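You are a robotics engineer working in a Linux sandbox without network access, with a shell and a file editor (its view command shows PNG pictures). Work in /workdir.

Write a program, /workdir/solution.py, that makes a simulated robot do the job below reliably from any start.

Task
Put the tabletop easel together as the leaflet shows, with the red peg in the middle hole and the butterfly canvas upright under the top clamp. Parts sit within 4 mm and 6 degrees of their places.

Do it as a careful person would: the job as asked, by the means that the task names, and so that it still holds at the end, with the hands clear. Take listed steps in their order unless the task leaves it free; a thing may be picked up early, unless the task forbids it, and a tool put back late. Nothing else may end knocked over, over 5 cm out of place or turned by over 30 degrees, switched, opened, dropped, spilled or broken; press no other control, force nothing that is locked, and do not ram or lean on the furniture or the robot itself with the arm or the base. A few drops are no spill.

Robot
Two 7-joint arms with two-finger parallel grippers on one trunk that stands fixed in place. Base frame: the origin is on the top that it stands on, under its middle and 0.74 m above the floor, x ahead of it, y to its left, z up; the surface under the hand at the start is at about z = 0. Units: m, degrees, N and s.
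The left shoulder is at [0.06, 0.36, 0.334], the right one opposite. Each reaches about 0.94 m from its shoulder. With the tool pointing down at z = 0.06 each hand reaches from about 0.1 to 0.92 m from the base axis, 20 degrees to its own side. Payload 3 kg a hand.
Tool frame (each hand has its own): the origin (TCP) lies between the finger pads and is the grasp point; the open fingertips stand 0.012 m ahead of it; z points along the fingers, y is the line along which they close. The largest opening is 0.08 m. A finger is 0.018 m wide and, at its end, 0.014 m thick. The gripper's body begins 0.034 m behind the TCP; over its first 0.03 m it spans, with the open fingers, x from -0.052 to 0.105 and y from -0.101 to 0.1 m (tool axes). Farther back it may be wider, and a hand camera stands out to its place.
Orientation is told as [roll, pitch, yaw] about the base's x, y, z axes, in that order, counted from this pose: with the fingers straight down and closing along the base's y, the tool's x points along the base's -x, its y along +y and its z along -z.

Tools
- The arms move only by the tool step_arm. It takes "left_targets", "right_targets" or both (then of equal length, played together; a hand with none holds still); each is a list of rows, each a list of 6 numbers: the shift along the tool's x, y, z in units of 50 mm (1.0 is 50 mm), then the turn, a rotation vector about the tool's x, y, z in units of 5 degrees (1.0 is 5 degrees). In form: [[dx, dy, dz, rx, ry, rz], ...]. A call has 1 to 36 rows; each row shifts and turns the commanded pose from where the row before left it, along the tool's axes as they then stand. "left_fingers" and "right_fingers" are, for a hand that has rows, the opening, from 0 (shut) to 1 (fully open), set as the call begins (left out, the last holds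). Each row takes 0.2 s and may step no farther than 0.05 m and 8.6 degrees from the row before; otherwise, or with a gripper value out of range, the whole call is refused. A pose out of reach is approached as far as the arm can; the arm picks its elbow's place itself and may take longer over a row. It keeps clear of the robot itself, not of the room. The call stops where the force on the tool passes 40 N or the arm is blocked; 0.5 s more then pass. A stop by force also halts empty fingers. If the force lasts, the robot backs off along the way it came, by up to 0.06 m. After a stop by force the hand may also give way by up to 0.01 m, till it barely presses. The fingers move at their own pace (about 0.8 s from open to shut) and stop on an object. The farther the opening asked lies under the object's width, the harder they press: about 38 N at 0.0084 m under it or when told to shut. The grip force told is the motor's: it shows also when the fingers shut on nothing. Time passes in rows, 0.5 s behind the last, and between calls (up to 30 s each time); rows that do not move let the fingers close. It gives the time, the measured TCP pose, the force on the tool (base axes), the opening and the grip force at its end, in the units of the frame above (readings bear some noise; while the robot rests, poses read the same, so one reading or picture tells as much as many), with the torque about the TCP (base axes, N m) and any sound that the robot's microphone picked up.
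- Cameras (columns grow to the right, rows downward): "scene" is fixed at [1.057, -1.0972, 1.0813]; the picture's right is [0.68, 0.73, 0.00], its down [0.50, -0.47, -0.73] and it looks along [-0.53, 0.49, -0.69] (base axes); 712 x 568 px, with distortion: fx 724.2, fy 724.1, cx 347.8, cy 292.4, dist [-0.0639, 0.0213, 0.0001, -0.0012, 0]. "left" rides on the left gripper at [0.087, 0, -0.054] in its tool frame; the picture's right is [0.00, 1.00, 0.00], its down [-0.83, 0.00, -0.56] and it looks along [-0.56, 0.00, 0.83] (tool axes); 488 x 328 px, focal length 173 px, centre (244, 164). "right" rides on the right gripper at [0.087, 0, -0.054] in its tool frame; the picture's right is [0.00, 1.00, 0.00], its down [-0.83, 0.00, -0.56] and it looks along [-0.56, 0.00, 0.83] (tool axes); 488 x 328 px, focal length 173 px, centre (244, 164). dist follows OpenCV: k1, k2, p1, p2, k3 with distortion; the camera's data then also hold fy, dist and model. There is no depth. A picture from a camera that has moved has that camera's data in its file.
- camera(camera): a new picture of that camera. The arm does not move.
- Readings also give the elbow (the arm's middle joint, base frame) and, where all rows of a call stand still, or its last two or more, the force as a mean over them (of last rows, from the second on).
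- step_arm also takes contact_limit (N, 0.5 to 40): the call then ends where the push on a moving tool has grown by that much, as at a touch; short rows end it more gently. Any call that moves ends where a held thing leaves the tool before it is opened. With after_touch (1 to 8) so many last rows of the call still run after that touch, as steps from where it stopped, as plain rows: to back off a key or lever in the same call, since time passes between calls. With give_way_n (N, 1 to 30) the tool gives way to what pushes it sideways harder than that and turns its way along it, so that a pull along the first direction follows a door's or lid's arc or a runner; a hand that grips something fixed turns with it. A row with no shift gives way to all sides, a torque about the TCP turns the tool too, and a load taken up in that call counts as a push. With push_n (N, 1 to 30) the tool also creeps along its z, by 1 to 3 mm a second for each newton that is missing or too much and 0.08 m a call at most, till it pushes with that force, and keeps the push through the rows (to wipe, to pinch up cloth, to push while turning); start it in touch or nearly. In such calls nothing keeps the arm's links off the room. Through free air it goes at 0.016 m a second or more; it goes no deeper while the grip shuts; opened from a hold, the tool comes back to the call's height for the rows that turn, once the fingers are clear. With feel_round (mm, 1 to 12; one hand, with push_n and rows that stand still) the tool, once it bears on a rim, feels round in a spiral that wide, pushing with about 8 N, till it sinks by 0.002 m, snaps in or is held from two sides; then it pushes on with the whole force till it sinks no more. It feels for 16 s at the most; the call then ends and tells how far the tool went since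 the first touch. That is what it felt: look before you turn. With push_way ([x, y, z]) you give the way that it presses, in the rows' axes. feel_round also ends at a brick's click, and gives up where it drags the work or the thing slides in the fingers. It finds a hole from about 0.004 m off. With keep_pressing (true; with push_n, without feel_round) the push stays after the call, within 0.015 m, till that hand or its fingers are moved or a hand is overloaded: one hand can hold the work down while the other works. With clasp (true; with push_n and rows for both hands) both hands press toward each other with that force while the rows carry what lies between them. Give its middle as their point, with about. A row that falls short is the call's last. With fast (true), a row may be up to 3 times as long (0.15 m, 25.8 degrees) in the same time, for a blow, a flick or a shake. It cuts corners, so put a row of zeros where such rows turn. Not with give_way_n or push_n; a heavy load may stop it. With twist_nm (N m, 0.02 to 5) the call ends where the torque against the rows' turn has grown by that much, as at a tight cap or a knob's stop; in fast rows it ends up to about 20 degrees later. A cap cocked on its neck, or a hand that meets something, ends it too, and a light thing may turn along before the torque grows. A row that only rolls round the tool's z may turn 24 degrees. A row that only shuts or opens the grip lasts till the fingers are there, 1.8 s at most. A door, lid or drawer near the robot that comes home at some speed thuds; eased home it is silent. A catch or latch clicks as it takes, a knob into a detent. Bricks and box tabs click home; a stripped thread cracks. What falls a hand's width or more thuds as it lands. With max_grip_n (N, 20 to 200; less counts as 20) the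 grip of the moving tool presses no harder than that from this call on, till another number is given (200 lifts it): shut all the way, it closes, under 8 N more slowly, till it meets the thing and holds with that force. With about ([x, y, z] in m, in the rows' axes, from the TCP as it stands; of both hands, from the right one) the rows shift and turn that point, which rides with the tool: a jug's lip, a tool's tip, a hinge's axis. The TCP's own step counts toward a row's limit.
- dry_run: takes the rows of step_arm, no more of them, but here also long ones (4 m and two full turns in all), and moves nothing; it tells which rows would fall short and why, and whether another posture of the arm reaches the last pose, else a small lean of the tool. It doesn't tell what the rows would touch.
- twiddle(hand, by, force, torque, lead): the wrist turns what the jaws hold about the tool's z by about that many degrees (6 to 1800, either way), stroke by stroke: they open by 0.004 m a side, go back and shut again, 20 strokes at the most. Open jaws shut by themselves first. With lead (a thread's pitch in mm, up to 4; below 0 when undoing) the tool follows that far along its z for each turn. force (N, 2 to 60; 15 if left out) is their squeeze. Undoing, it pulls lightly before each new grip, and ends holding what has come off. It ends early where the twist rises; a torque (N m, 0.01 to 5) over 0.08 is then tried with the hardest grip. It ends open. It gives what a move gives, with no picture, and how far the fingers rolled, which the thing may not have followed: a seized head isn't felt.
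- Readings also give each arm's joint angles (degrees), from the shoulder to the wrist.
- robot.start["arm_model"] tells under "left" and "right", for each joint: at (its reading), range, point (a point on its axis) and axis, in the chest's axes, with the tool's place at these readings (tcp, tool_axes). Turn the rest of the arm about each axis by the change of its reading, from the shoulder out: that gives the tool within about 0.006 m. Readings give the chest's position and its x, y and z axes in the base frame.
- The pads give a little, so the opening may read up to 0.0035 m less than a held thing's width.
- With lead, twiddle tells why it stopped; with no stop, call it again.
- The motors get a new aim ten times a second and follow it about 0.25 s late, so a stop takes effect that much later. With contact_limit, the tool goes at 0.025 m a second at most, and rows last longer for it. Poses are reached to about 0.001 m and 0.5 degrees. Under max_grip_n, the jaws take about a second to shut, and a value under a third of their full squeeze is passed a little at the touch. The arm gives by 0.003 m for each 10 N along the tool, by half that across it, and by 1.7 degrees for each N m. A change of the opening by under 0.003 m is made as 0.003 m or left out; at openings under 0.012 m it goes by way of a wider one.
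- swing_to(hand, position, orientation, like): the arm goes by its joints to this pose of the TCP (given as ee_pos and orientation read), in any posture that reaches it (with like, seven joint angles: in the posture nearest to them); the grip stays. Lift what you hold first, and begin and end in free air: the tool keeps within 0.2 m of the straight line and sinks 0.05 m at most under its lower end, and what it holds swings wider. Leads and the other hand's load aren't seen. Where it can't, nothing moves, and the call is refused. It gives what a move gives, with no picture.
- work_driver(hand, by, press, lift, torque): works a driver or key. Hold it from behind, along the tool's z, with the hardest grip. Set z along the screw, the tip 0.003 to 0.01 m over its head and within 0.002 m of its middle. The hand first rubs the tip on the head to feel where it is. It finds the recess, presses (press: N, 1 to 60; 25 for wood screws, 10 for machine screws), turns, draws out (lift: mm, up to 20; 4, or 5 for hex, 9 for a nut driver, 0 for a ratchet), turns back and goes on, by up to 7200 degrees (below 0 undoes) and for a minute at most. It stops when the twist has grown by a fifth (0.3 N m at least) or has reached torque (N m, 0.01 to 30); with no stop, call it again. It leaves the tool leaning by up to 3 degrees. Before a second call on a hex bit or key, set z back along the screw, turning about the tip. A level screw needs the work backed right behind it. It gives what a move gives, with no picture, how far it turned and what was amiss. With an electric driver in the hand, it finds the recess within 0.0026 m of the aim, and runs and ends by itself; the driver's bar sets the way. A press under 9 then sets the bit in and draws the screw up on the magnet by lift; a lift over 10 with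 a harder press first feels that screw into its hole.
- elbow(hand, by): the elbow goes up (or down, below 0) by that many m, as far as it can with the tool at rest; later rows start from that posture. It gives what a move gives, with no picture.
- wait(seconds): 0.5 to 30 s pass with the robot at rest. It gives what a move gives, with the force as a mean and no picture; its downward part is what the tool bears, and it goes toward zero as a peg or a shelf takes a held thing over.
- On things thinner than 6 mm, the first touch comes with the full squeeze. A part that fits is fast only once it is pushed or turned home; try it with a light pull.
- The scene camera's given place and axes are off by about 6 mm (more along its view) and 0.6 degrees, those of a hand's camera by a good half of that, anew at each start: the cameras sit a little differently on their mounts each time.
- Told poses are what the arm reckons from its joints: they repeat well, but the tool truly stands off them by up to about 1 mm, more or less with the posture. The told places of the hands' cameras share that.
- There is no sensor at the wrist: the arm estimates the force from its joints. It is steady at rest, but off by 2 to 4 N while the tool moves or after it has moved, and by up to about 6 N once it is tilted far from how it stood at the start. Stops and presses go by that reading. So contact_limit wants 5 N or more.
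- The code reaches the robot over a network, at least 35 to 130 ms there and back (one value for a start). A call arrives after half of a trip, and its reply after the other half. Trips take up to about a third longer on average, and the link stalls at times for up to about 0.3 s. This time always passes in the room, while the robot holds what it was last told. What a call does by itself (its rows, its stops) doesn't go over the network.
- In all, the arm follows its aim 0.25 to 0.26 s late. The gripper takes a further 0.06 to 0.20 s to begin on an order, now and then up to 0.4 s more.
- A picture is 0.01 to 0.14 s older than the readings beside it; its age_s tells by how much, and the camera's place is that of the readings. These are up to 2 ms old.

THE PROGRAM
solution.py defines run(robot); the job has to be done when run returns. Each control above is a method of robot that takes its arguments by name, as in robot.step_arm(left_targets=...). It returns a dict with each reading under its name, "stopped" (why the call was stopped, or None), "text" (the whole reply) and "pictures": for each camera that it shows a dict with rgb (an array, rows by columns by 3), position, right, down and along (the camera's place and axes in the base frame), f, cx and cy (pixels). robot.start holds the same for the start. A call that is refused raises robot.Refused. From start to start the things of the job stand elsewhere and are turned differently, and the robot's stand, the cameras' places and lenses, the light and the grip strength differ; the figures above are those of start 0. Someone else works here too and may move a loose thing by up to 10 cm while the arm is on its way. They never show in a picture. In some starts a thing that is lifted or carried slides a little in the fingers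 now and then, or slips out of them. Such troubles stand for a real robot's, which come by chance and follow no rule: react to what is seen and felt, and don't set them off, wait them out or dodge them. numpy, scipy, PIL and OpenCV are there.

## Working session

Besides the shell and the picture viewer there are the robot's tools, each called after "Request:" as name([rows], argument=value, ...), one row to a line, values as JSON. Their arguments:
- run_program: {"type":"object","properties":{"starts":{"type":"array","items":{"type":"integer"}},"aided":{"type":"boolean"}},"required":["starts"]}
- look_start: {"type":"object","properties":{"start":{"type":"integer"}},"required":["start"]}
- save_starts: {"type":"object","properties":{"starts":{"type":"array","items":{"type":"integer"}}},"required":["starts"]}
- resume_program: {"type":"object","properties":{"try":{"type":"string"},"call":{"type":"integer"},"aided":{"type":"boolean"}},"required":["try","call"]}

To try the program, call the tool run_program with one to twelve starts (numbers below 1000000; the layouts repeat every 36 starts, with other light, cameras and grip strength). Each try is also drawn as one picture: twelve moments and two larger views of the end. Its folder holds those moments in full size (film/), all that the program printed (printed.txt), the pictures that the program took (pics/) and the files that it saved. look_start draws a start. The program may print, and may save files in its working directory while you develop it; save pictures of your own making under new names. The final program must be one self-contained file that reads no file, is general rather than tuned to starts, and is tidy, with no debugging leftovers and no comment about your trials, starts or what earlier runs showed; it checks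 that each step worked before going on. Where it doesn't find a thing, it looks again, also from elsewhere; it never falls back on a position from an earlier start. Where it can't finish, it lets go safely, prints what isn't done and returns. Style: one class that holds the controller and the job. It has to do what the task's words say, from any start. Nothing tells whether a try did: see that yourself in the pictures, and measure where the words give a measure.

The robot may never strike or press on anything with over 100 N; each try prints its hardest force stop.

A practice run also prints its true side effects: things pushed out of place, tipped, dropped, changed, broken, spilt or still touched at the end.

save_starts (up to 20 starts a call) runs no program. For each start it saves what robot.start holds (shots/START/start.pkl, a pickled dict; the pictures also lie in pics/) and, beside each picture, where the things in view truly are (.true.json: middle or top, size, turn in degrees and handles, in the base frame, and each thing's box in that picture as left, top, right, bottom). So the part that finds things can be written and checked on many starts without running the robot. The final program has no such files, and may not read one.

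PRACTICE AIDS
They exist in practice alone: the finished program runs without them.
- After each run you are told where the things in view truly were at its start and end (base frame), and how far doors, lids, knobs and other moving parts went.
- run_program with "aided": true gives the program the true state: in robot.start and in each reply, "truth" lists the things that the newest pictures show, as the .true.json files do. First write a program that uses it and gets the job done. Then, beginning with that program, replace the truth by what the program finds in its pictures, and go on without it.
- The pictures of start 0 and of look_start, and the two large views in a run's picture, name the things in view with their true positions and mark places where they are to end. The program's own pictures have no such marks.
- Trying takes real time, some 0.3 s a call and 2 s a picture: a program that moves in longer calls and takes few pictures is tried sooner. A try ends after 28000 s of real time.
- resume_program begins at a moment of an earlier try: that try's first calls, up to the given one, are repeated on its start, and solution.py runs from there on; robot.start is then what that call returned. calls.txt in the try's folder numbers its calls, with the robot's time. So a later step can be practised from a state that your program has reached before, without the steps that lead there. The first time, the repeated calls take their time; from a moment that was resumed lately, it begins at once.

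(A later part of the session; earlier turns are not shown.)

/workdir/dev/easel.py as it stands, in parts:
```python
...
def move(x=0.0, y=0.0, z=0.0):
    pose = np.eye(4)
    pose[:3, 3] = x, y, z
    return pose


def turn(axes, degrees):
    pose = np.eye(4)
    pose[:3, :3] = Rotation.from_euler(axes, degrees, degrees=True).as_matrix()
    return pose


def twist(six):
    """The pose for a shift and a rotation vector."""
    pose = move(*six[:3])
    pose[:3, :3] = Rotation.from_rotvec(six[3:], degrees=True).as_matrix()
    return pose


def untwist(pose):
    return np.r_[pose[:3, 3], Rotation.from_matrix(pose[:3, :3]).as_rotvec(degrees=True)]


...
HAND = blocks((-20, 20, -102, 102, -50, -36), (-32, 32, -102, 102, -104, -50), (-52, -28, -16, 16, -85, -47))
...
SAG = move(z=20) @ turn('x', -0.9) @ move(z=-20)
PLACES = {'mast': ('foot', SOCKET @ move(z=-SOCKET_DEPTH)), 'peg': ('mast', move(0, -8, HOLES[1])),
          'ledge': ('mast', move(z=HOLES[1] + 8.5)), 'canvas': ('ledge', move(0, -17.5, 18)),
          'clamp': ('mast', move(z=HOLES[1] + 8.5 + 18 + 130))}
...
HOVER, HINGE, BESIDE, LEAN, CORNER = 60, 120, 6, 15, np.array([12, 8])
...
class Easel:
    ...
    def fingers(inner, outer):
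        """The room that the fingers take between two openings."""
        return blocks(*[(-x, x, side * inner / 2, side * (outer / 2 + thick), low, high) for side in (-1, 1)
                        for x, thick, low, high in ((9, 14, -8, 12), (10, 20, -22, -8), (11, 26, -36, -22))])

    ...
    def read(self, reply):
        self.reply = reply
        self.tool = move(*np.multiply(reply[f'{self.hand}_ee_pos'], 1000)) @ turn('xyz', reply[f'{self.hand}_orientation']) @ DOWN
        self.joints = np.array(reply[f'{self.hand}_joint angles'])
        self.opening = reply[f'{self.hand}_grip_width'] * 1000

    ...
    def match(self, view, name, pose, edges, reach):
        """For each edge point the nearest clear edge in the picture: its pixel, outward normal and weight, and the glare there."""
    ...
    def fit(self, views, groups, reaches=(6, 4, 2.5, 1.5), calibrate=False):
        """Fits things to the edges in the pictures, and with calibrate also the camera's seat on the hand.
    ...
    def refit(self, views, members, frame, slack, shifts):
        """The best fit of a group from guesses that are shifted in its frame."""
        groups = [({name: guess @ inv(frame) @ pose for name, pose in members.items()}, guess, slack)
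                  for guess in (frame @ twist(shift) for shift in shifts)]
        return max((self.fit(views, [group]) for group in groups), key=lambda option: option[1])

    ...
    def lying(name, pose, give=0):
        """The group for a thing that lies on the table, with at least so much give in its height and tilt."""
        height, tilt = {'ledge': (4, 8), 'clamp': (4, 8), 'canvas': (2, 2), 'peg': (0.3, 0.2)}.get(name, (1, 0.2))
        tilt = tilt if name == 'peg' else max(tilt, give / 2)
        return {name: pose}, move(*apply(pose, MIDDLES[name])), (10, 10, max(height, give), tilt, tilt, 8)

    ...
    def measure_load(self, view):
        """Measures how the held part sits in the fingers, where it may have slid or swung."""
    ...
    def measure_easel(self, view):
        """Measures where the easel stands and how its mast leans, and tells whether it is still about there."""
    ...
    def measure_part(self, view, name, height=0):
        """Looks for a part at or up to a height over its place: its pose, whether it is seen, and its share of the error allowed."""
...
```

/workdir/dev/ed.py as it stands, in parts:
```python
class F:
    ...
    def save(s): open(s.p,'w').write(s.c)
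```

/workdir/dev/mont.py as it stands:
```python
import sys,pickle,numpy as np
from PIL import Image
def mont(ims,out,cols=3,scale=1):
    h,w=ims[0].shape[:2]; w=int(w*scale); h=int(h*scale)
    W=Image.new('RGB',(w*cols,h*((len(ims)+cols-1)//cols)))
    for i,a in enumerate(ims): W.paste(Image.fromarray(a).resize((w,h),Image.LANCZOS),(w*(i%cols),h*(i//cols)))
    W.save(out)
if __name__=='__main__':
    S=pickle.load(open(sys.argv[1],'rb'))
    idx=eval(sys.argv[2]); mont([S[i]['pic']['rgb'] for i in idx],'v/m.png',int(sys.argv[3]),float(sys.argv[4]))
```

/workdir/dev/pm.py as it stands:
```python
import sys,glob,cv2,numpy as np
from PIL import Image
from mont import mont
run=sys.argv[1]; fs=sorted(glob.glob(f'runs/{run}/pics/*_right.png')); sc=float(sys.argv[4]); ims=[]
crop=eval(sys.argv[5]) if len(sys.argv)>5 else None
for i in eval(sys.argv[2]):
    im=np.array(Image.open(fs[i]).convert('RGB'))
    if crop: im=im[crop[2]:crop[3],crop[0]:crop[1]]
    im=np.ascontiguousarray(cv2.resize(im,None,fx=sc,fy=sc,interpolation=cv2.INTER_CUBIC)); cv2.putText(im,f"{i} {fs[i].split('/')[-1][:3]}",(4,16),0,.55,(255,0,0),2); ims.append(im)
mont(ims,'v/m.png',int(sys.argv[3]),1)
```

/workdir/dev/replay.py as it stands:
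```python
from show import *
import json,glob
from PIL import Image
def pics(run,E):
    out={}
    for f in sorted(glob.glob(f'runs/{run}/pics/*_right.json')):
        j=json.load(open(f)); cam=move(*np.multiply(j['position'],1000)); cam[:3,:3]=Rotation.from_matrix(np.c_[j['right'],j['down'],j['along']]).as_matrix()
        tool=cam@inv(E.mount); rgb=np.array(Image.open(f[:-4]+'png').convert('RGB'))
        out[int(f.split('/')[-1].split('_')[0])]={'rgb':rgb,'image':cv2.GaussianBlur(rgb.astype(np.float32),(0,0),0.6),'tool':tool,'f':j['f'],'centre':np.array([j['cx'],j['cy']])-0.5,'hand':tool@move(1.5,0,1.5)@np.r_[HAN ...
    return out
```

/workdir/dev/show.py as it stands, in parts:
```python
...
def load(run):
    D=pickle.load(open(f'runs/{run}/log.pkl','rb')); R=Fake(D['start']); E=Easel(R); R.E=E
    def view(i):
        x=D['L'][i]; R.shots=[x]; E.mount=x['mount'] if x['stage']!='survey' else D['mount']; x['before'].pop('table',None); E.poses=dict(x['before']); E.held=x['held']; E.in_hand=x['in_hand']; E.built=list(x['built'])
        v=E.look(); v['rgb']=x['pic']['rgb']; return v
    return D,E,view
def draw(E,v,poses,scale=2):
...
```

View /workdir/v/m.png

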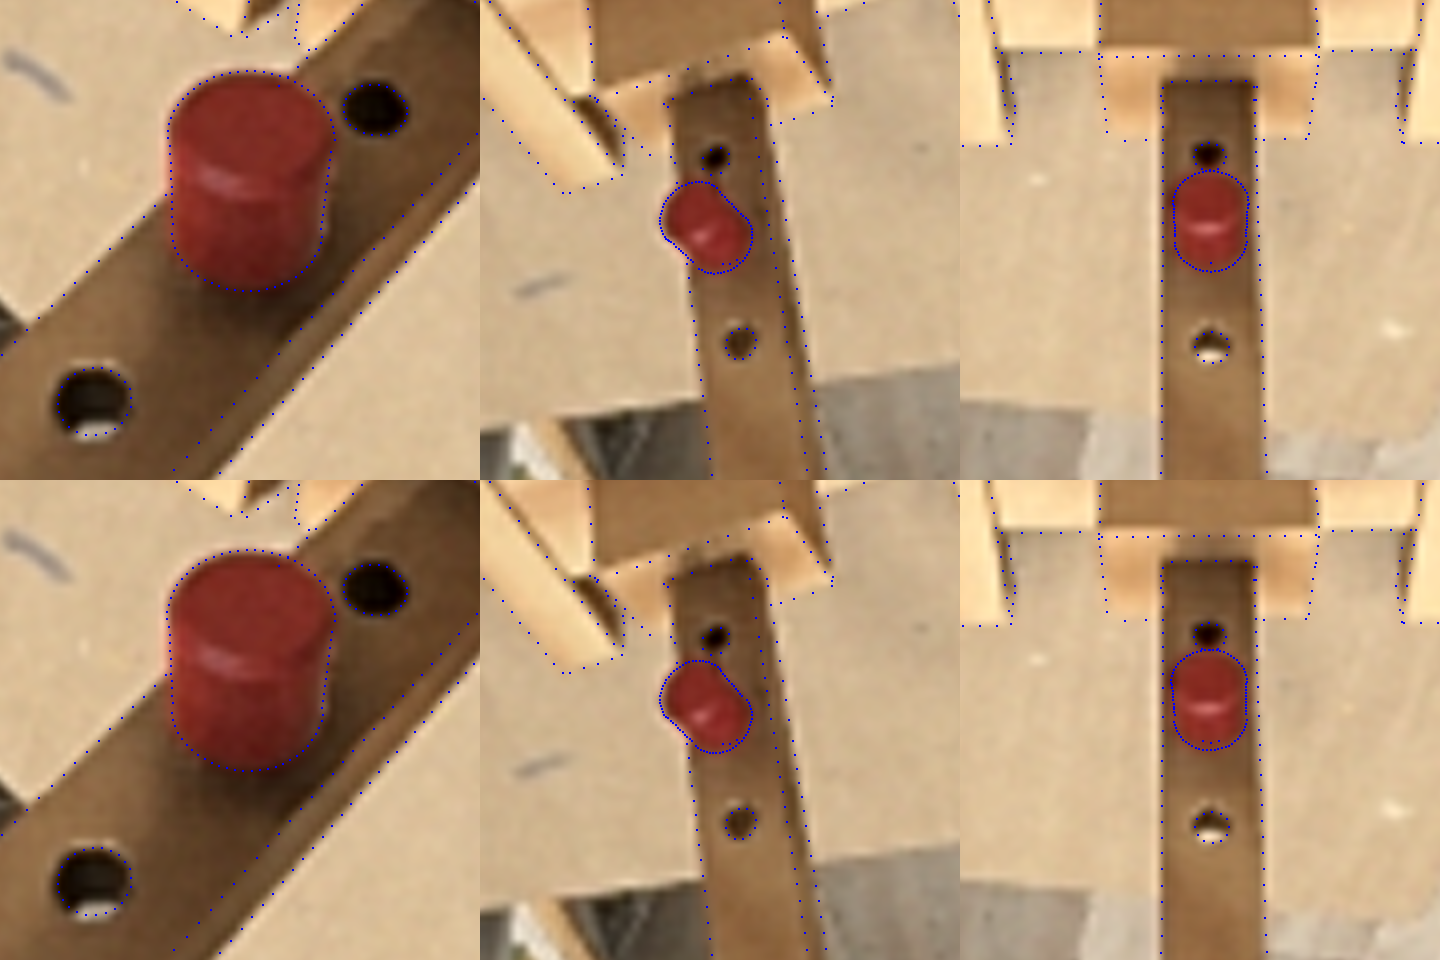

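```bash
cd /workdir && ls runs/071_start327/pics/*_right.png | wc -l; OMP_NUM_THREADS=1 python3 dev/pm.py 071_start327 "range(26,38)" 4 1; sed -n 112,160p runs/071_start327/calls.txt | tr '\n' ';'
```

```text
47
112 266.5 s step_arm;113 266.5 s camera;114 273.9 s step_arm;115 276.0 s step_arm;116 277.2 s step_arm;117 285.0 s step_arm;118 287.1 s step_arm;119 288.0 s step_arm;120 289.8 s step_arm;121 289.9 s camera;122 291.1 s step_arm;123 295.3 s swing_to;124 297.5 s swing_to;125 299.9 s swing_to;126 302.0 s swing_to;127 302.1 s camera;128 304.5 s step_arm;129 304.6 s camera;130 306.6 s step_arm;131 306.7 s camera;132 307.9 s step_arm;133 309.7 s step_arm;134 323.4 s step_arm;135 327.8 s step_arm;136 332.4 s step_arm;137 333.6 s swing_to;138 339.4 s step_arm;139 343.9 s step_arm;140 344.9 s step_arm;141 344.9 s camera;142 349.8 s step_arm;143 352.4 s step_arm;144 353.4 s step_arm;145 355.4 s step_arm;146 355.5 s camera;147 356.7 s swing_to;148 360.3 s step_arm;149 361.5 s step_arm;150 362.4 s step_arm;151 363.2 s step_arm;152 364.6 s step_arm;153 367.9 s swing_to;154 369.3 s swing_to;155 370.7 s swing_to;156 372.2 s swing_to;157 372.3 s camera;158 376.0 s swing_to;159 378.0 s swing_to;160 379.9 s swing_to;
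```

View /workdir/v/m.png

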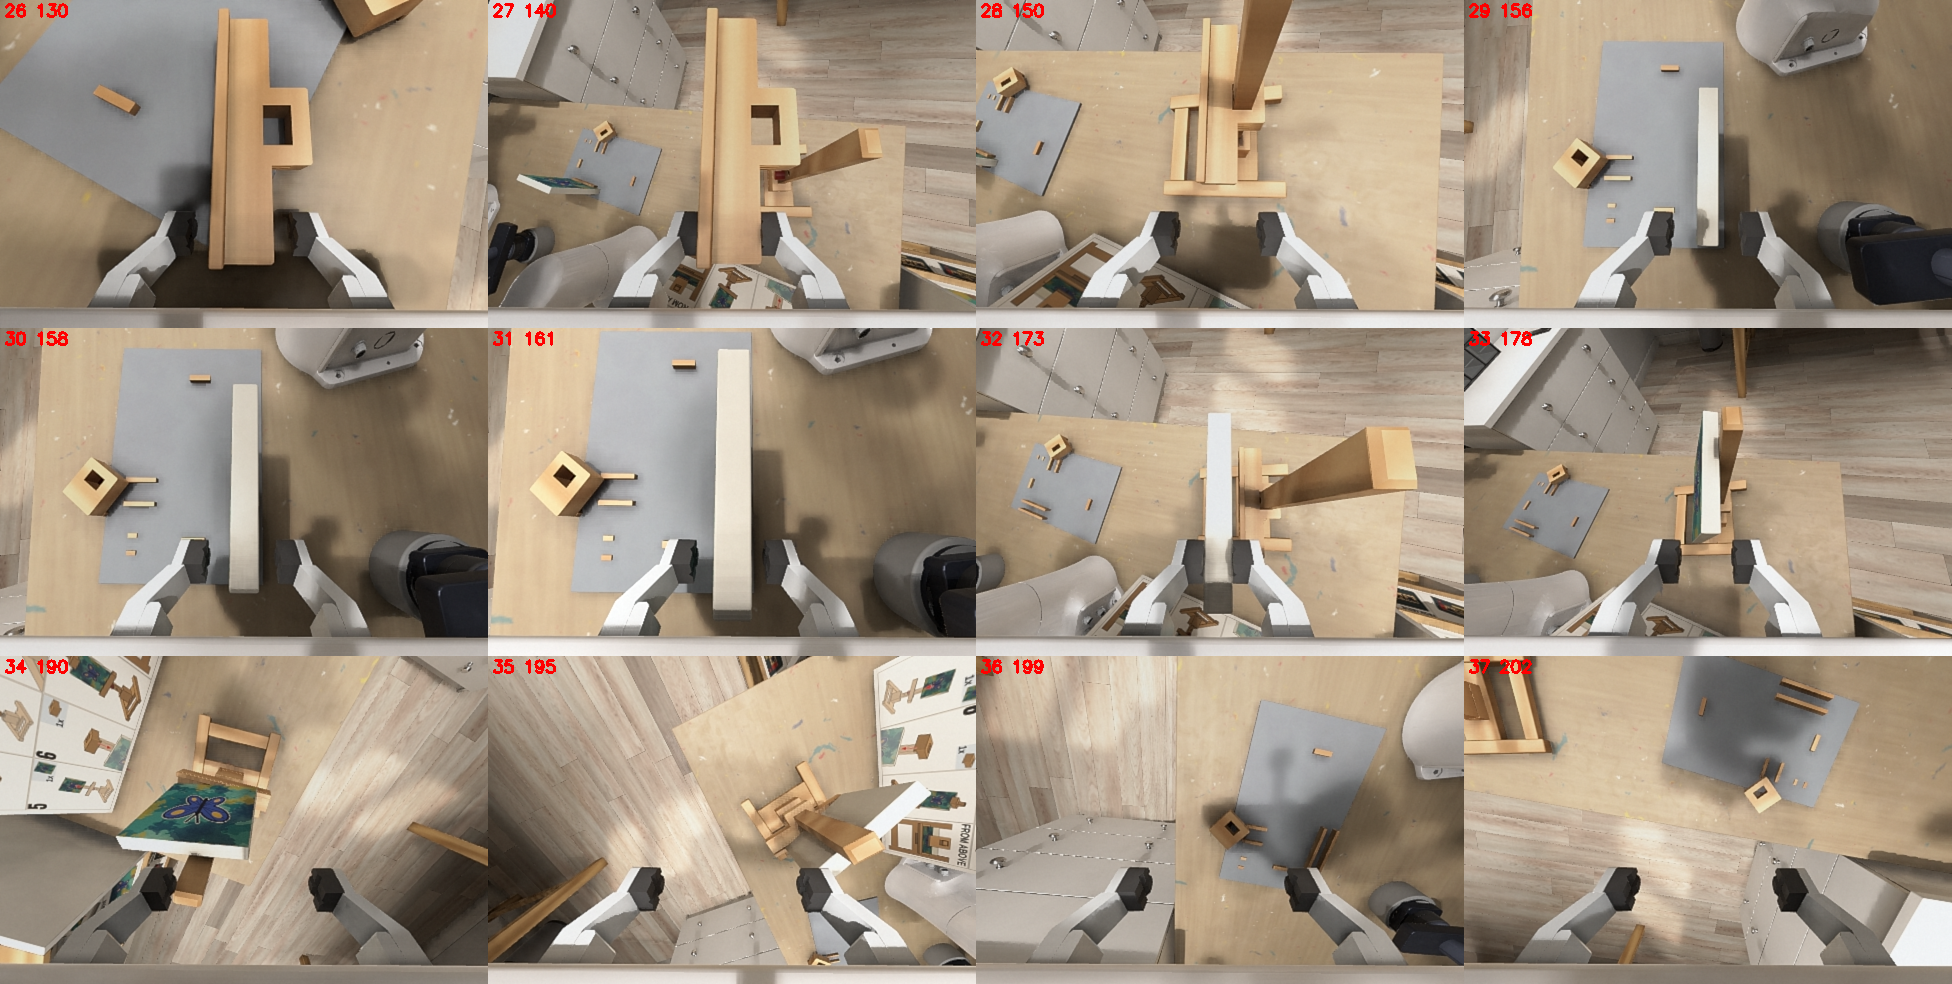

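```bash
cd /workdir && cat > dev/t327.py <<'P'
from replay import *
D,E,view=load('072_start327'); P=pics('071_start327',E); E.mount=D['mount']
E.built=['foot','mast','peg','ledge']
foot=move(319,-691)@turn('z',-169.3)
E.poses={'foot':foot,'mast':foot@PLACES['mast'][1]@SAG}
for n in ('peg','ledge'): E.poses[n]=E.poses['mast']@PLACES[n][1]
base=dict(E.poses)
def hand(k,w): P[k]['hand']=P[k]['tool']@move(1.5,0,1.5)@np.r_[HAND,E.fingers(w-2,w+4)]; E.tool=P[k]['tool']; E.opening=w; return P[k]
ims=[]
vs=[hand(k,39) for k in (156,158,161)]
c=move(205,-111,6)@turn('z',84)
poses,s=E.fit(vs,[E.lying('canvas',c,2)]); print('pick',s,untwist(inv(c)@poses['canvas']))
E.pickup=(poses['canvas'],None); E.in_hand=inv(P[161]['tool'])@poses['canvas']; print('grip',untwist(inv(E.in_hand)))
old=E.in_hand; E.held='canvas'; v=hand(173,17); E.probe=print
E.measure_load(v); print(E.measure_easel(v),untwist(inv(foot)@E.poses['foot']))
ims.append(draw(E,v,E.poses,3)[:, 400:1300]); E.held=None
v=hand(178,31); goal=E.poses['ledge']@PLACES['canvas'][1]; E.poses['canvas']=goal
print('released at',untwist(inv(goal)@v['tool']@move(z=HOVER)@E.in_hand))
print(E.measure_easel(v),untwist(inv(foot)@E.poses['foot']))
p,seen,e=E.measure_part(v,'canvas',0); print(seen,e,untwist(inv(goal)@p)); ims.append(draw(E,v,{**E.poses,'canvas':p},3)[:,400:1100])
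p,s=E.refit([v],{'canvas':goal},goal,(4,3,3,2,3,4),[(x,y,z,0,r,w) for x in (-20,-10,0,10,20) for y in (0,-6) for z in (0,6) for r in (-6,0,6) for w in (-8,0,8)]); print(s,untwist(inv(goal)@p['canvas'])); ims.append(draw(E,v,{**E.poses,**p},3)[:,400:1100])
v=hand(190,80)
p,s=E.refit([v],{'canvas':goal},goal,(4,3,3,2,3,4),[(x,y,z,0,r,w) for x in (-20,-10,0,10,20) for y in (0,-6) for z in (0,6) for r in (-6,0,6) for w in (-12,0,12)]); print(s,untwist(inv(goal)@p['canvas'])); ims.append(draw(E,v,{**E.poses,**p},3)[:,300:1000])
Image.fromarray(np.concatenate([i[100:900] for i in ims],1)).resize((2000,534),Image.LANCZOS).save('v/m.png')
P
OMP_NUM_THREADS=1 python3 dev/t327.py
```

```text
pick 0.74079923029162 [ 1.4 -0.3 -0.7 -0.2 -0.4  0.2]
grip [  46.6   -0.9  112.7    0.1 -137.9   -0. ]
load 0.27 0.68
slid [-20.1  -0.6  23.9   0.4 -14.8  -0.6] 0.68
True [ 0.1 -2.3 -0.4  0.1  0.1 -0.1]
released at [-0.2 -1.2  1.7  0.   0.4  0.6]
True [ 0.2 -0.9 -0.5  0.1  0.   0.3]
misplacement canvas 2.80 0.56
True 2.7971890440269727 [11.  -0.4  0.2 -1.  -0.   0. ]
0.7636344195198654 [10.7  0.4  9.3 -0.7  7.5  0.2]
0.803565500503326 [12.9 -1.1  3.7 -2.8  2.5 12. ]
```

View /workdir/v/m.png

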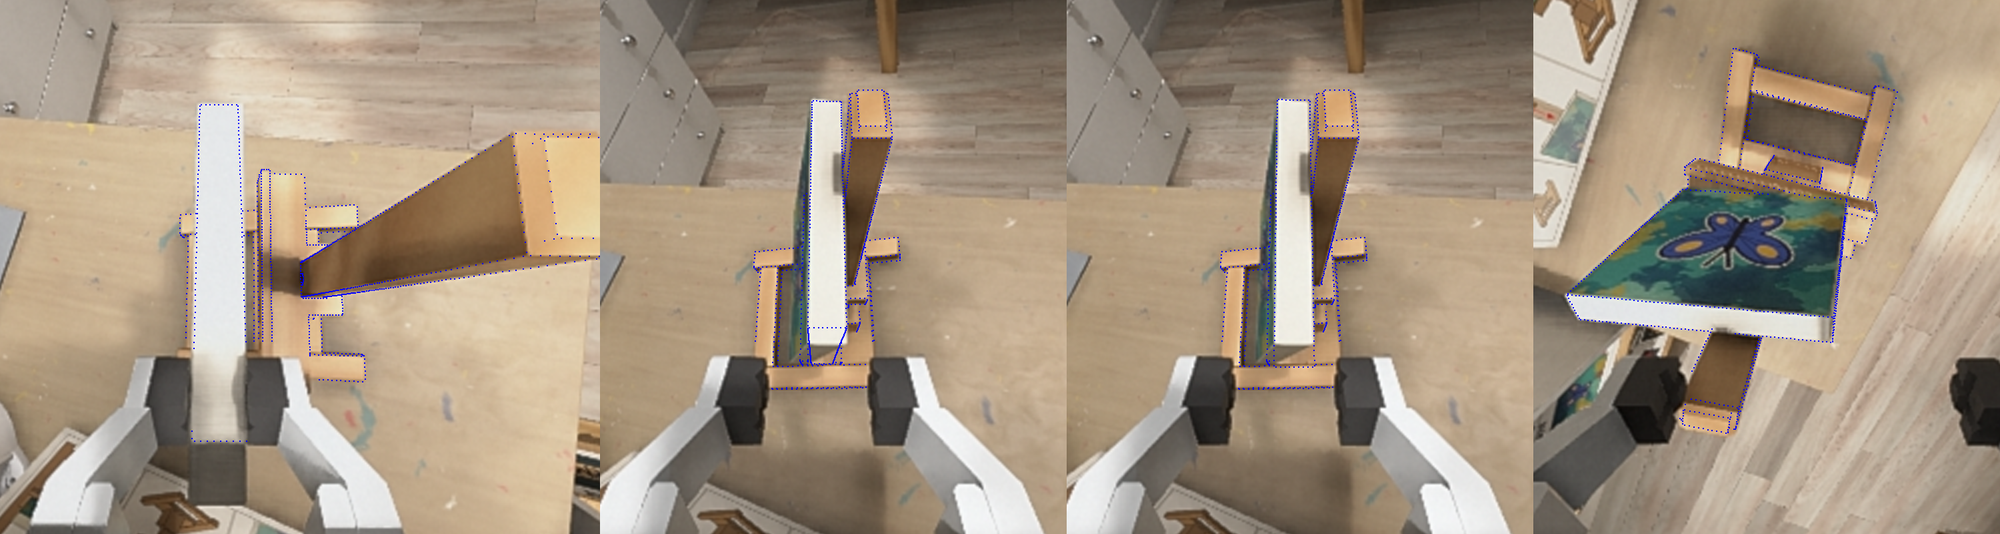

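```bash
cd /workdir && cat > dev/t327b.py <<'P'
exec(open('dev/t327.py').read().split("old=E.in_hand")[0])
E.held='canvas'; v=hand(173,17); load={'canvas':E.tool@E.in_hand}
res=[]
for x in range(-40,21,8):
  for z in range(-8,41,8):
    for p in range(-35,22,7):
        g=E.tool@twist((x,0,z,0,p,0)); ps,s=E.fit([v],[({'canvas':g@E.in_hand},g,(3,1,3,1,6,1))])
        res.append((s,untwist(inv(E.tool)@ps['canvas']@inv(E.in_hand)),ps))
res.sort(key=lambda r:-r[0]); shown=[]
for s,d,ps in res:
    if all(np.abs(d-e).max()>3 for e,_ in shown):
        shown.append((d,ps)); print(round(s,2),d,'grip in canvas',untwist(inv(ps['canvas'])@E.tool))
        if len(shown)==8: break
ims=[draw(E,v,{},5)[300:1500,1050:1400]]+[draw(E,v,ps,5)[300:1500,1050:1400] for _,ps in shown[:4]]
Image.fromarray(np.concatenate(ims,1)).save('v/m.png')
P
OMP_NUM_THREADS=1 python3 dev/t327b.py
```

```text
pick 0.74079923029162 [ 1.4 -0.3 -0.7 -0.2 -0.4  0.2]
grip [  46.6   -0.9  112.7    0.1 -137.9   -0. ]
0.82 [-24.6  -0.9  10.4  -0.1  -8.5  -0.3] grip in canvas [  39.     0.   138.3   -0.1 -129.5    0.2]
0.81 [-31.3  -0.8  14.   -0.   -2.1  -0.3] grip in canvas [  33.9   -0.1  144.6   -0.2 -135.8    0.1]
0.79 [-23.9  -0.7   0.8   0.   -7.1  -0.3] grip in canvas [  31.6   -0.2  131.3   -0.2 -130.8    0.1]
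0.78 [-20.6  -0.7   8.3   0.1 -11.6  -0.3] grip in canvas [  41.    -0.2  134.3   -0.3 -126.3    0. ]
0.77 [-28.9  -0.9   8.6  -0.2  -3.7  -0.2] grip in canvas [  32.6    0.1  139.4   -0.  -134.3    0.3]
0.74 [-34.6  -0.7  15.6   0.1   1.5  -0.3] grip in canvas [  30.5   -0.1  147.1   -0.3 -139.4    0.1]
0.7 [-30.2  -1.   26.2  -0.2  -6.3  -0.2] grip in canvas [  46.1    0.2  152.7   -0.1 -131.6    0.3]
0.7 [-22.9  -0.7  25.9   0.2 -13.   -0.5] grip in canvas [  54.7   -0.2  146.3   -0.5 -124.9   -0. ]
```

View /workdir/v/m.png

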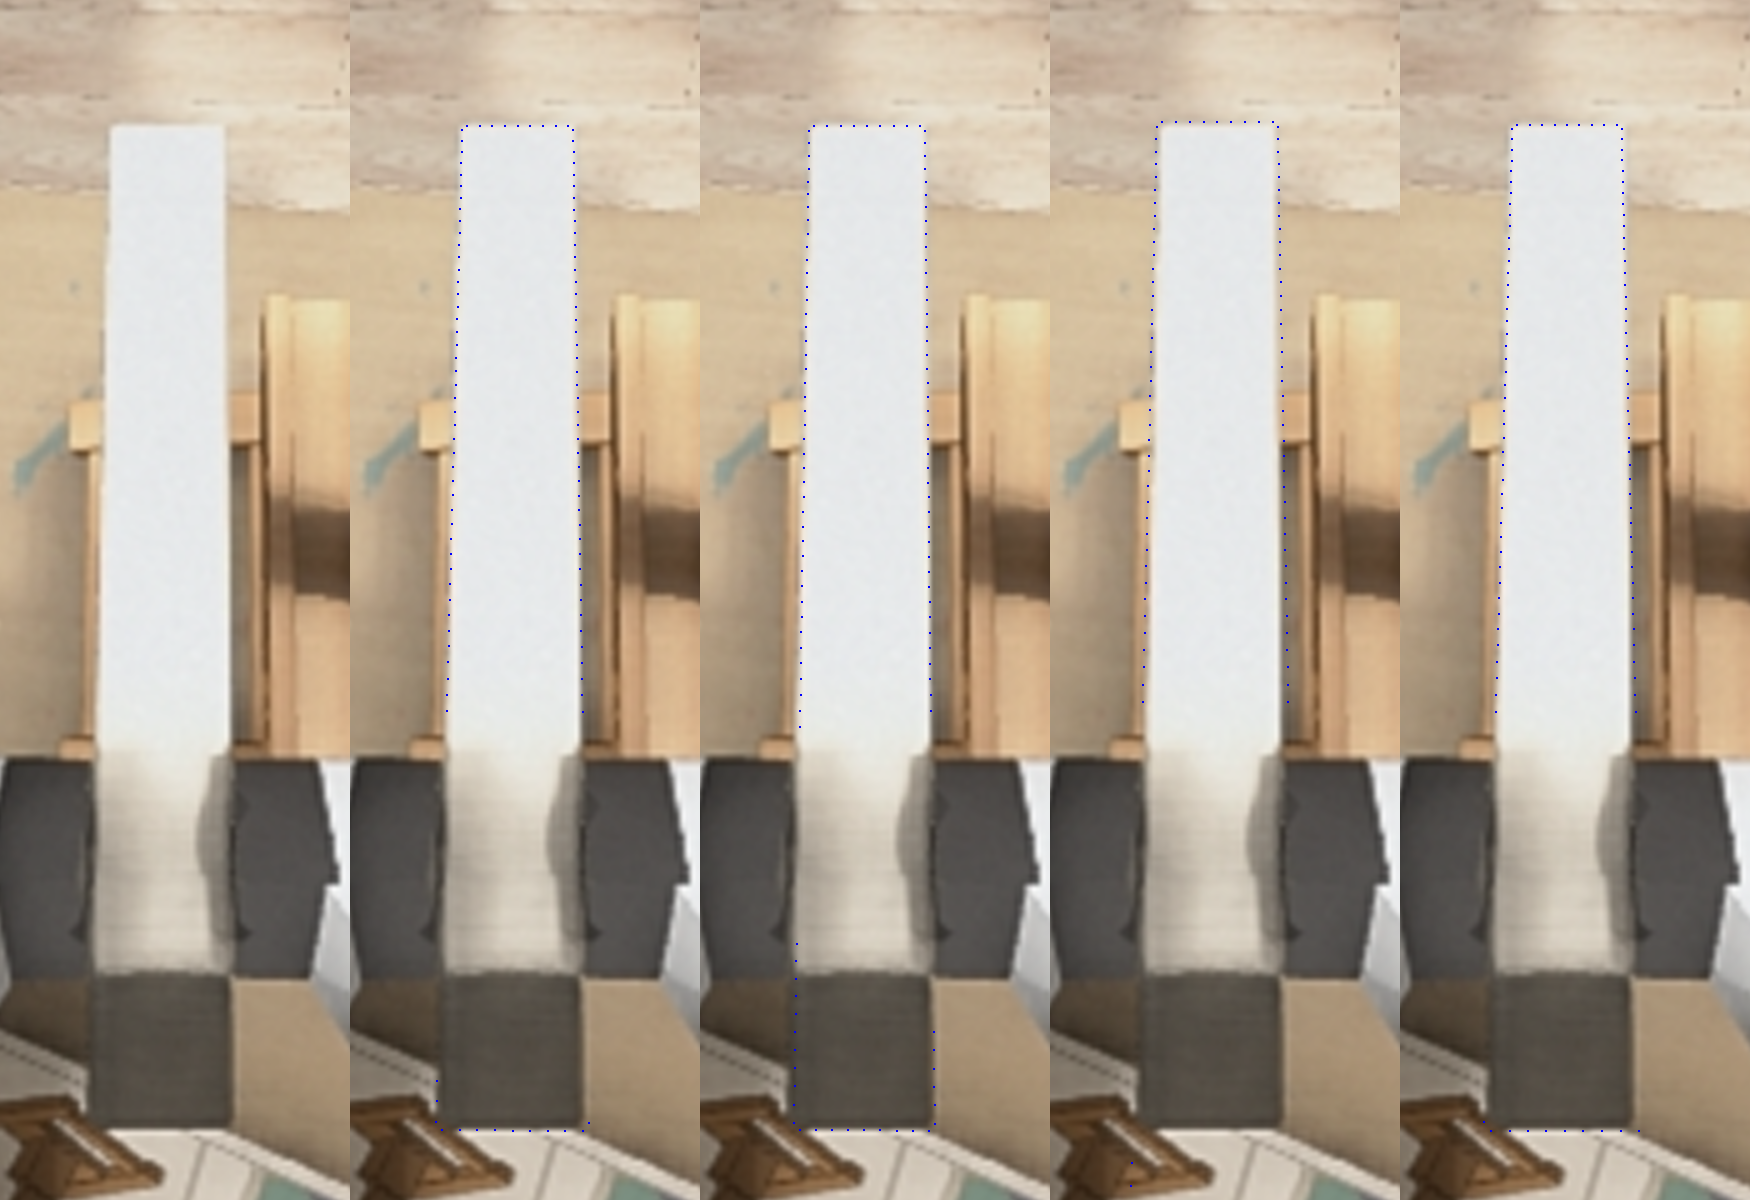

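```bash
cd /workdir && grep -H "PROBE slid" runs/0[4-7]*/notes.txt | python3 -c "
import sys,re,numpy as np
for l in sys.stdin:
    m=re.match(r'runs/(\S+)/notes.txt:\[(\d+) .*slid \[(.*)\] (\S+)',l)
    if not m: continue
    v=np.array(m[3].split(),float)
    if np.linalg.norm(v)>7: print(m[1],m[2],v,m[4])
" > /tmp/slid.txt; wc -l /tmp/slid.txt; cat > dev/tslid.py <<'P'
from show import *
import os
rows=[l.split()[:2] for l in open('/tmp/slid.txt')]
k,n=int(sys.argv[1]),int(sys.argv[2])
for run,call in rows[k::n]:
    if not os.path.exists(f'runs/{run}/log.pkl'): continue
    try: D,E,view=load(run)
    except Exception as e: continue
    ids=[i for i,x in enumerate(D['L']) if x['call']==int(call)]
    if not ids: continue
    i=ids[0]; x=D['L'][i]; name=x['held']
    if name in (None,'peg'): continue
    v=view(i); sn=[c for c in D['snaps'] if c<=int(call)]; E.pickup=D['snaps'][max(sn)]['pickup']
    load_={name:E.tool@E.in_hand}; d=lambda ps:untwist(inv(E.tool)@ps[name]@inv(E.in_hand))[[0,2,4]]
    p0,s0=E.fit([v],[(load_,E.tool,(1,1,1,.5,1,.5))],(4,3,2.5,2,1.5,1.5))
    downs=-(E.pickup[0]@inv(E.in_hand))[2,:3],-E.tool[2,:3]
    sh={(far*a,0,far*z,0,p,0) for far in range(0,43,6) for a,_,z in downs for p in range(-42,43,7)}
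    p1,s1=E.refit([v],load_,E.tool,(3,1,3,1,6,1),sh)
    t=time.time(); sh=[(a,0,z,0,p,0) for a in range(-32,33,8) for z in range(-8,33,8) for p in range(-21,22,7) if np.hypot(a,z)<36]
    p2,s2=E.refit([v],load_,E.tool,(3,1,3,1,6,1),sh)
    print(run,call,name,f'{s0:.2f} | {s1:.2f}',d(p1),f'| {s2:.2f}',d(p2),'down',downs[0][[0,2]].round(1),'DIFF' if np.abs(d(p1)-d(p2)).max()>3 and s2>s1 else '',round(time.time()-t),flush=True)
P
(OMP_NUM_THREADS=1 timeout 500 python3 dev/tslid.py 0 2 > /tmp/s0.txt &  OMP_NUM_THREADS=1 timeout 500 python3 dev/tslid.py 1 2 > /tmp/s1.txt; wait); sort -k3,3 /tmp/s0.txt /tmp/s1.txt | sed 's/_start/_/'
```

```text
9 /tmp/slid.txt
052_102 137 canvas 0.26 | 0.88 [-20.6  21.9  -5.9] | 0.88 [-22.1  22.8  -4.6] down [-0.7  0.7]  3
052_111 213 canvas 0.44 | 0.90 [-15.7  18.8  -1.5] | 0.90 [-15.3  18.5  -1.9] down [-0.7  0.8]  3
052_112 146 canvas 0.26 | 0.87 [-15.2  18.9  -2.2] | 0.87 [-14.   18.1  -3.3] down [-0.7  0.8]  3
058_135 213 canvas 0.42 | 0.88 [-12.6  18.5  -3.5] | 0.87 [-12.4  18.4  -3.7] down [-0.7  0.8]  3
065_147 294 canvas 0.43 | 0.60 [20.6 20.5 25.1] | 0.87 [28.4 11.5 -1.3] down [0.7 0.7] DIFF 3
065_147 304 canvas 0.13 | 0.36 [11.3  3.3 19.8] | 0.54 [32.8 -8.9 -4.6] down [1.  0.3] DIFF 2
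052_109 336 clamp 0.31 | 0.80 [  0.5   6.2 -10.9] | 0.80 [  0.5   6.2 -11. ] down [-0.4  0.9]  4
062_134 203 clamp 0.16 | 0.73 [-2.7  7.9 -0.5] | 0.73 [-2.8  8.1 -0.6] down [-0.2  1. ]  4
051_101 233 ledge 0.07 | 0.24 [-5.5  3.4 40.1] | 0.22 [29.4 -7.1 27.8] down [-0.7  0.7]  5
```

```bash
cd /workdir && cp dev/core.py dev/core_v11.py && cp dev/job.py dev/job_v11.py && cat dev/ed.py && sed -n 40,100p dev/job.py && sed -n 322,395p dev/job.py; cat dev/hack1.py dev/hack2.py
```

```text
class F:
    def __init__(s,p): s.p=p; s.c=open(p).read()
    def rep(s,a,b):
        assert a in s.c, a
        s.c=s.c.replace(a,b); return s
    def cut(s,a,b,new):
        i=s.c.index(a); j=s.c.index(b,i) if b else len(s.c); s.c=s.c[:i]+new+s.c[j:]; return s
    def save(s): open(s.p,'w').write(s.c)
        self.poses.update({part: self.poses['foot'] @ inv(foot) @ self.poses[part] for part in self.built[1:]})
        self.easel_lost = False

    def measure_load(self, view):
        """Measures how the held part sits in the fingers, where it may have slid or swung."""
        name, load = self.held, {self.held: self.tool @ self.in_hand}
        if name == 'peg':
            poses, support = self.fit([view], [(load, self.tool @ move(z=9), (0.8, 1.5, 3, 0.2, 0.5, 0.2))], (8, 5, 3, 2, 1.5))
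            # The bright wood behind it eats into the dark head's far edge, so it seems deeper in the fingers than it is.
            poses[name] = move(*0.7 * self.tool[:3, 2]) @ poses[name]
        else:
            poses, support = self.fit([view], [(load, self.tool, (1, 1, 1, 0.5, 1, 0.5))], (4, 3, 2.5, 2, 1.5, 1.5))
            downs = -(self.pickup[0] @ inv(self.in_hand))[2, :3], -self.tool[2, :3]
            shifts = {(far * x, 0, far * z, 0, pitch, 0) for far in range(0, 43, 6) for x, _, z in downs for pitch in range(-42, 43, 7)}
            slid, better = self.refit([view], load, self.tool, (3, 1, 3, 1, 6, 1), shifts)
            self.probe(f'load {support:.2f} {better:.2f}')
            if better > support + min(0.02 + 0.01 * norm(untwist(inv(self.tool) @ slid[name] @ inv(self.in_hand))), 0.12):
                poses, support = slid, better
        self.probe(f'slid {untwist(inv(self.tool) @ poses[name] @ inv(self.in_hand))} {support:.2f}')
        if support < SEEN:
            raise RuntimeError(f'the {name} has shifted in the fingers')
        self.poses.update(poses)
        self.in_hand = inv(self.tool) @ poses[name]

    def measure_easel(self, view):
        """Measures where the easel stands and how its mast leans, and tells whether it is still about there."""
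        foot, slack = self.poses['foot'], (4, 4, 0.5, 0.1, 0.1, 2)
        level = move(*foot[:2, 3]) @ turn('z', bearing(foot))
        easel = {'foot': level}
        easel.update({part: level @ PLACES['mast'][1] @ SAG @ inv(self.poses['mast']) @ self.poses[part] for part in self.built[1:]})
        poses, support = self.fit([view], [(easel, level, slack)])
        if support < 0.6 or self.misses:
            shifts = [(x, y, 0, 0, 0, yaw) for x in (0, -7, 7) for y in (0, -7, 7, 14) for yaw in (0, -4, 4)]
            shifted, better = self.refit([view], easel, level, slack, shifts)
            if better > support + 0.06:
                poses, support = shifted, better
        self.easel_lost = support < SEEN + 0.07
        if not self.easel_lost:
            self.poses.update(poses)
            if 'mast' in easel:
                upper, socket = {part: poses[part] for part in self.built[1:]}, poses['foot'] @ SOCKET @ move(z=-20)
                self.poses.update(self.fit([view], [(upper, socket, (0.1, 0.1, 0.1, 1, 1, 1))])[0])
        return not self.easel_lost

    def measure_part(self, view, name, height=0):
        """Looks for a part at or up to a height over its place: its pose, whether it is seen, and its share of the error allowed."""
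        host, place = PLACES[name]
        goal = self.poses[host] @ place
        slack = {'mast': (0.3, 0.3, 0.5, 1, 1, 1), 'peg': (0.5, 3, 0.5, 1, 0.1, 1),
                 'canvas': (4, 2, 0.5, 1, 0.3, 1.5)}.get(name, (0.5, 0.5, 2, 1, 1, 1))
        sideways = range(-36, 37, 9) if name == 'canvas' else [0]
        shifts = [(x, 0, 0, 0, 0, 0) for x in sideways]
        shifts += [(0, 0, z, 0, cant, 0) for z in np.arange(4, height + 2, 4) for cant in range(-18, 19, 6)]
        poses, support = self.refit([view], {name: goal}, goal, slack, shifts)
        off = inv(goal) @ poses[name]
        error = max(norm(apply(off, MIDDLES[name]) - MIDDLES[name]) / 4, norm(untwist(off)[3:]) / 6)
        self.probe(f'misplacement {name} {error:.2f} {support:.2f}')
        return poses[name], support > SEEN, error

    def front_views(self):
        """Views of the whole easel from in front of it, taken one by one as they are wanted."""
                return False
        return True

    def bring(self, name):
        """Carries the held part into sight of its place, and tells which of its goals it is bound for."""
        cost, index, posture = self.plan_placing(name, inv(self.in_hand), self.held_width)
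        if np.isinf(cost):
            raise RuntimeError(f'the {name} cannot reach its place as it is held')
        self.travel(self.approach(name, *self.goals(name)[index][1:], inv(self.in_hand))[0] @ inv(self.in_hand), posture)
        return index

    def stand_foot(self):
        """Stands the foot where the arm can reach all round it."""
        _, goal, _ = self.goals('foot')[self.bring('foot')]
        self.lower(goal, [(-4, 1.5)])
        self.let_go(self.aim @ move(z=-HOVER))
        poses, support = self.fit([self.look()], [({'foot': goal}, goal, (3, 3, 0.5, 0.2, 0.2, 2))])
        if support < SEEN:
            raise RuntimeError('the foot does not stand where it was put')
        self.poses.update(poses)

    def put(self, name):
        """Brings the held part to its place. It lets go only once the part is felt or seen to be home."""
        index, view = self.bring(name), self.look()
        self.measure_load(view)
        if not self.measure_easel(view):
            raise RuntimeError('the easel is not where it was')
        _, goal, lean = self.goals(name)[index]
        entry = self.approach(name, goal, lean, inv(self.in_hand))[1]
        if self.carry(entry, 10, 8):
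            raise RuntimeError(f'the {name} met something on its way')
        if name == 'mast':
            seated = self.tip_in(goal, lean)
        elif name == 'peg':
            seated = self.plug_in(goal, view)
        elif name == 'canvas':
            seated = -7.5 < self.lower(goal, [(-10, 1.5)]) < 4.5
        else:
            seated = self.thread_on(goal, MAST - PLACES[name][1][2, 3])
        if not (seated and self.release(name, goal)):
            axis = -goal[:3, 1] if name == 'peg' else goal[:3, 2]
            self.slide(move(*axis * (axis @ (entry - self.tool @ self.in_hand)[:3, 3] + 5)) @ self.aim, 4)
            raise RuntimeError(f'the {name} did not go into its place')

    def release(self, name, goal):
        """Lets go and looks whether the part sits in its place. If it sits badly, it takes hold of it again and squares it."""
        host, place = PLACES[name]
        tool, posture, width, spin = self.aim, self.joints, self.held_width, inv(self.poses[host] @ place) @ goal
        left_at = self.held_point(goal)
        self.let_go(tool @ move(z=-HOVER))
        self.poses[name] = goal @ move(z=max(left_at[2], 0))
        for view in itertools.chain([self.look()], self.front_views()):
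            self.measure_easel(view)
            pose, seen, error = self.measure_part(view, name, left_at[2])
            if seen and error < 0.7:
                self.poses[name] = pose if name in ('mast', 'canvas') else self.poses[host] @ place
                return True
            if seen and error > 2:
                break
        if not seen:
            raise RuntimeError(f'the {name} did not stay in its place')
        tool = move(*pose[:3, 3] - apply(goal, left_at)) @ tool
        self.travel(tool @ move(z=-HOVER), posture)
        self.slide(tool, 4, touch=7)
        self.close_on(name, pose @ spin, inv(self.in_hand), width)
        if name in ('ledge', 'clamp'):
            self.carry(goal @ move(z=self.held_point(goal)[2]), 1.5)
        return False

    def build(self, name):
        """Does one step of the leaflet, making good whatever goes wrong on the way."""
        self.target, self.misses, self.fumbles = name, 0, 0
        for _ in range(TRIES):
            try:

def _trial(s):
    global ROOM
    ROOM = np.r_[ROOM, s.poses['canvas'] @ SHAPES['canvas']]; s.built = s.built[:4]; s.find = lambda *a: None
    def clasp(path, hands): s.note('REACHED CLASP')
    s.clasp = clasp
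    for x, y, yaw in ((382, -503, -172), (382, -503, -172), (378, -500, -175)):
        s.poses['canvas'] = move(x, y, 8.5) @ turn('z', yaw) @ turn('x', -90) @ move(z=-65)
        try: print(s.stand_up())
        except RuntimeError as e: print(e)
        s.withdraw()
Logged.run = _trial

_put = Logged.put
def _topple(s, name):
    if name != 'canvas' or getattr(s, 'toppled', 0): return _put(s, name)
    s.toppled = 1; x, y, yaw = TOPPLE; options = []
    for spin, lean in ((0, -1), (180, 1)):
        pose = move(x, y, 9) @ turn('z', yaw + spin) @ turn('x', 22 * lean); tool = pose @ inv(s.in_hand)
        cost, q = s.posture([move(z=60) @ tool, tool], s.obstacles()); options.append((cost, tool, q))
    _, tool, q = min(options, key=lambda o: o[0])
    s.travel(move(z=40) @ tool, q); s.slide(tool, 4); s.held = None; s.poses.pop('canvas'); s.jaws(80); s.slide(s.aim @ move(z=-70), 10)
    raise RuntimeError('toppled on purpose')
Logged.put = _topple
```

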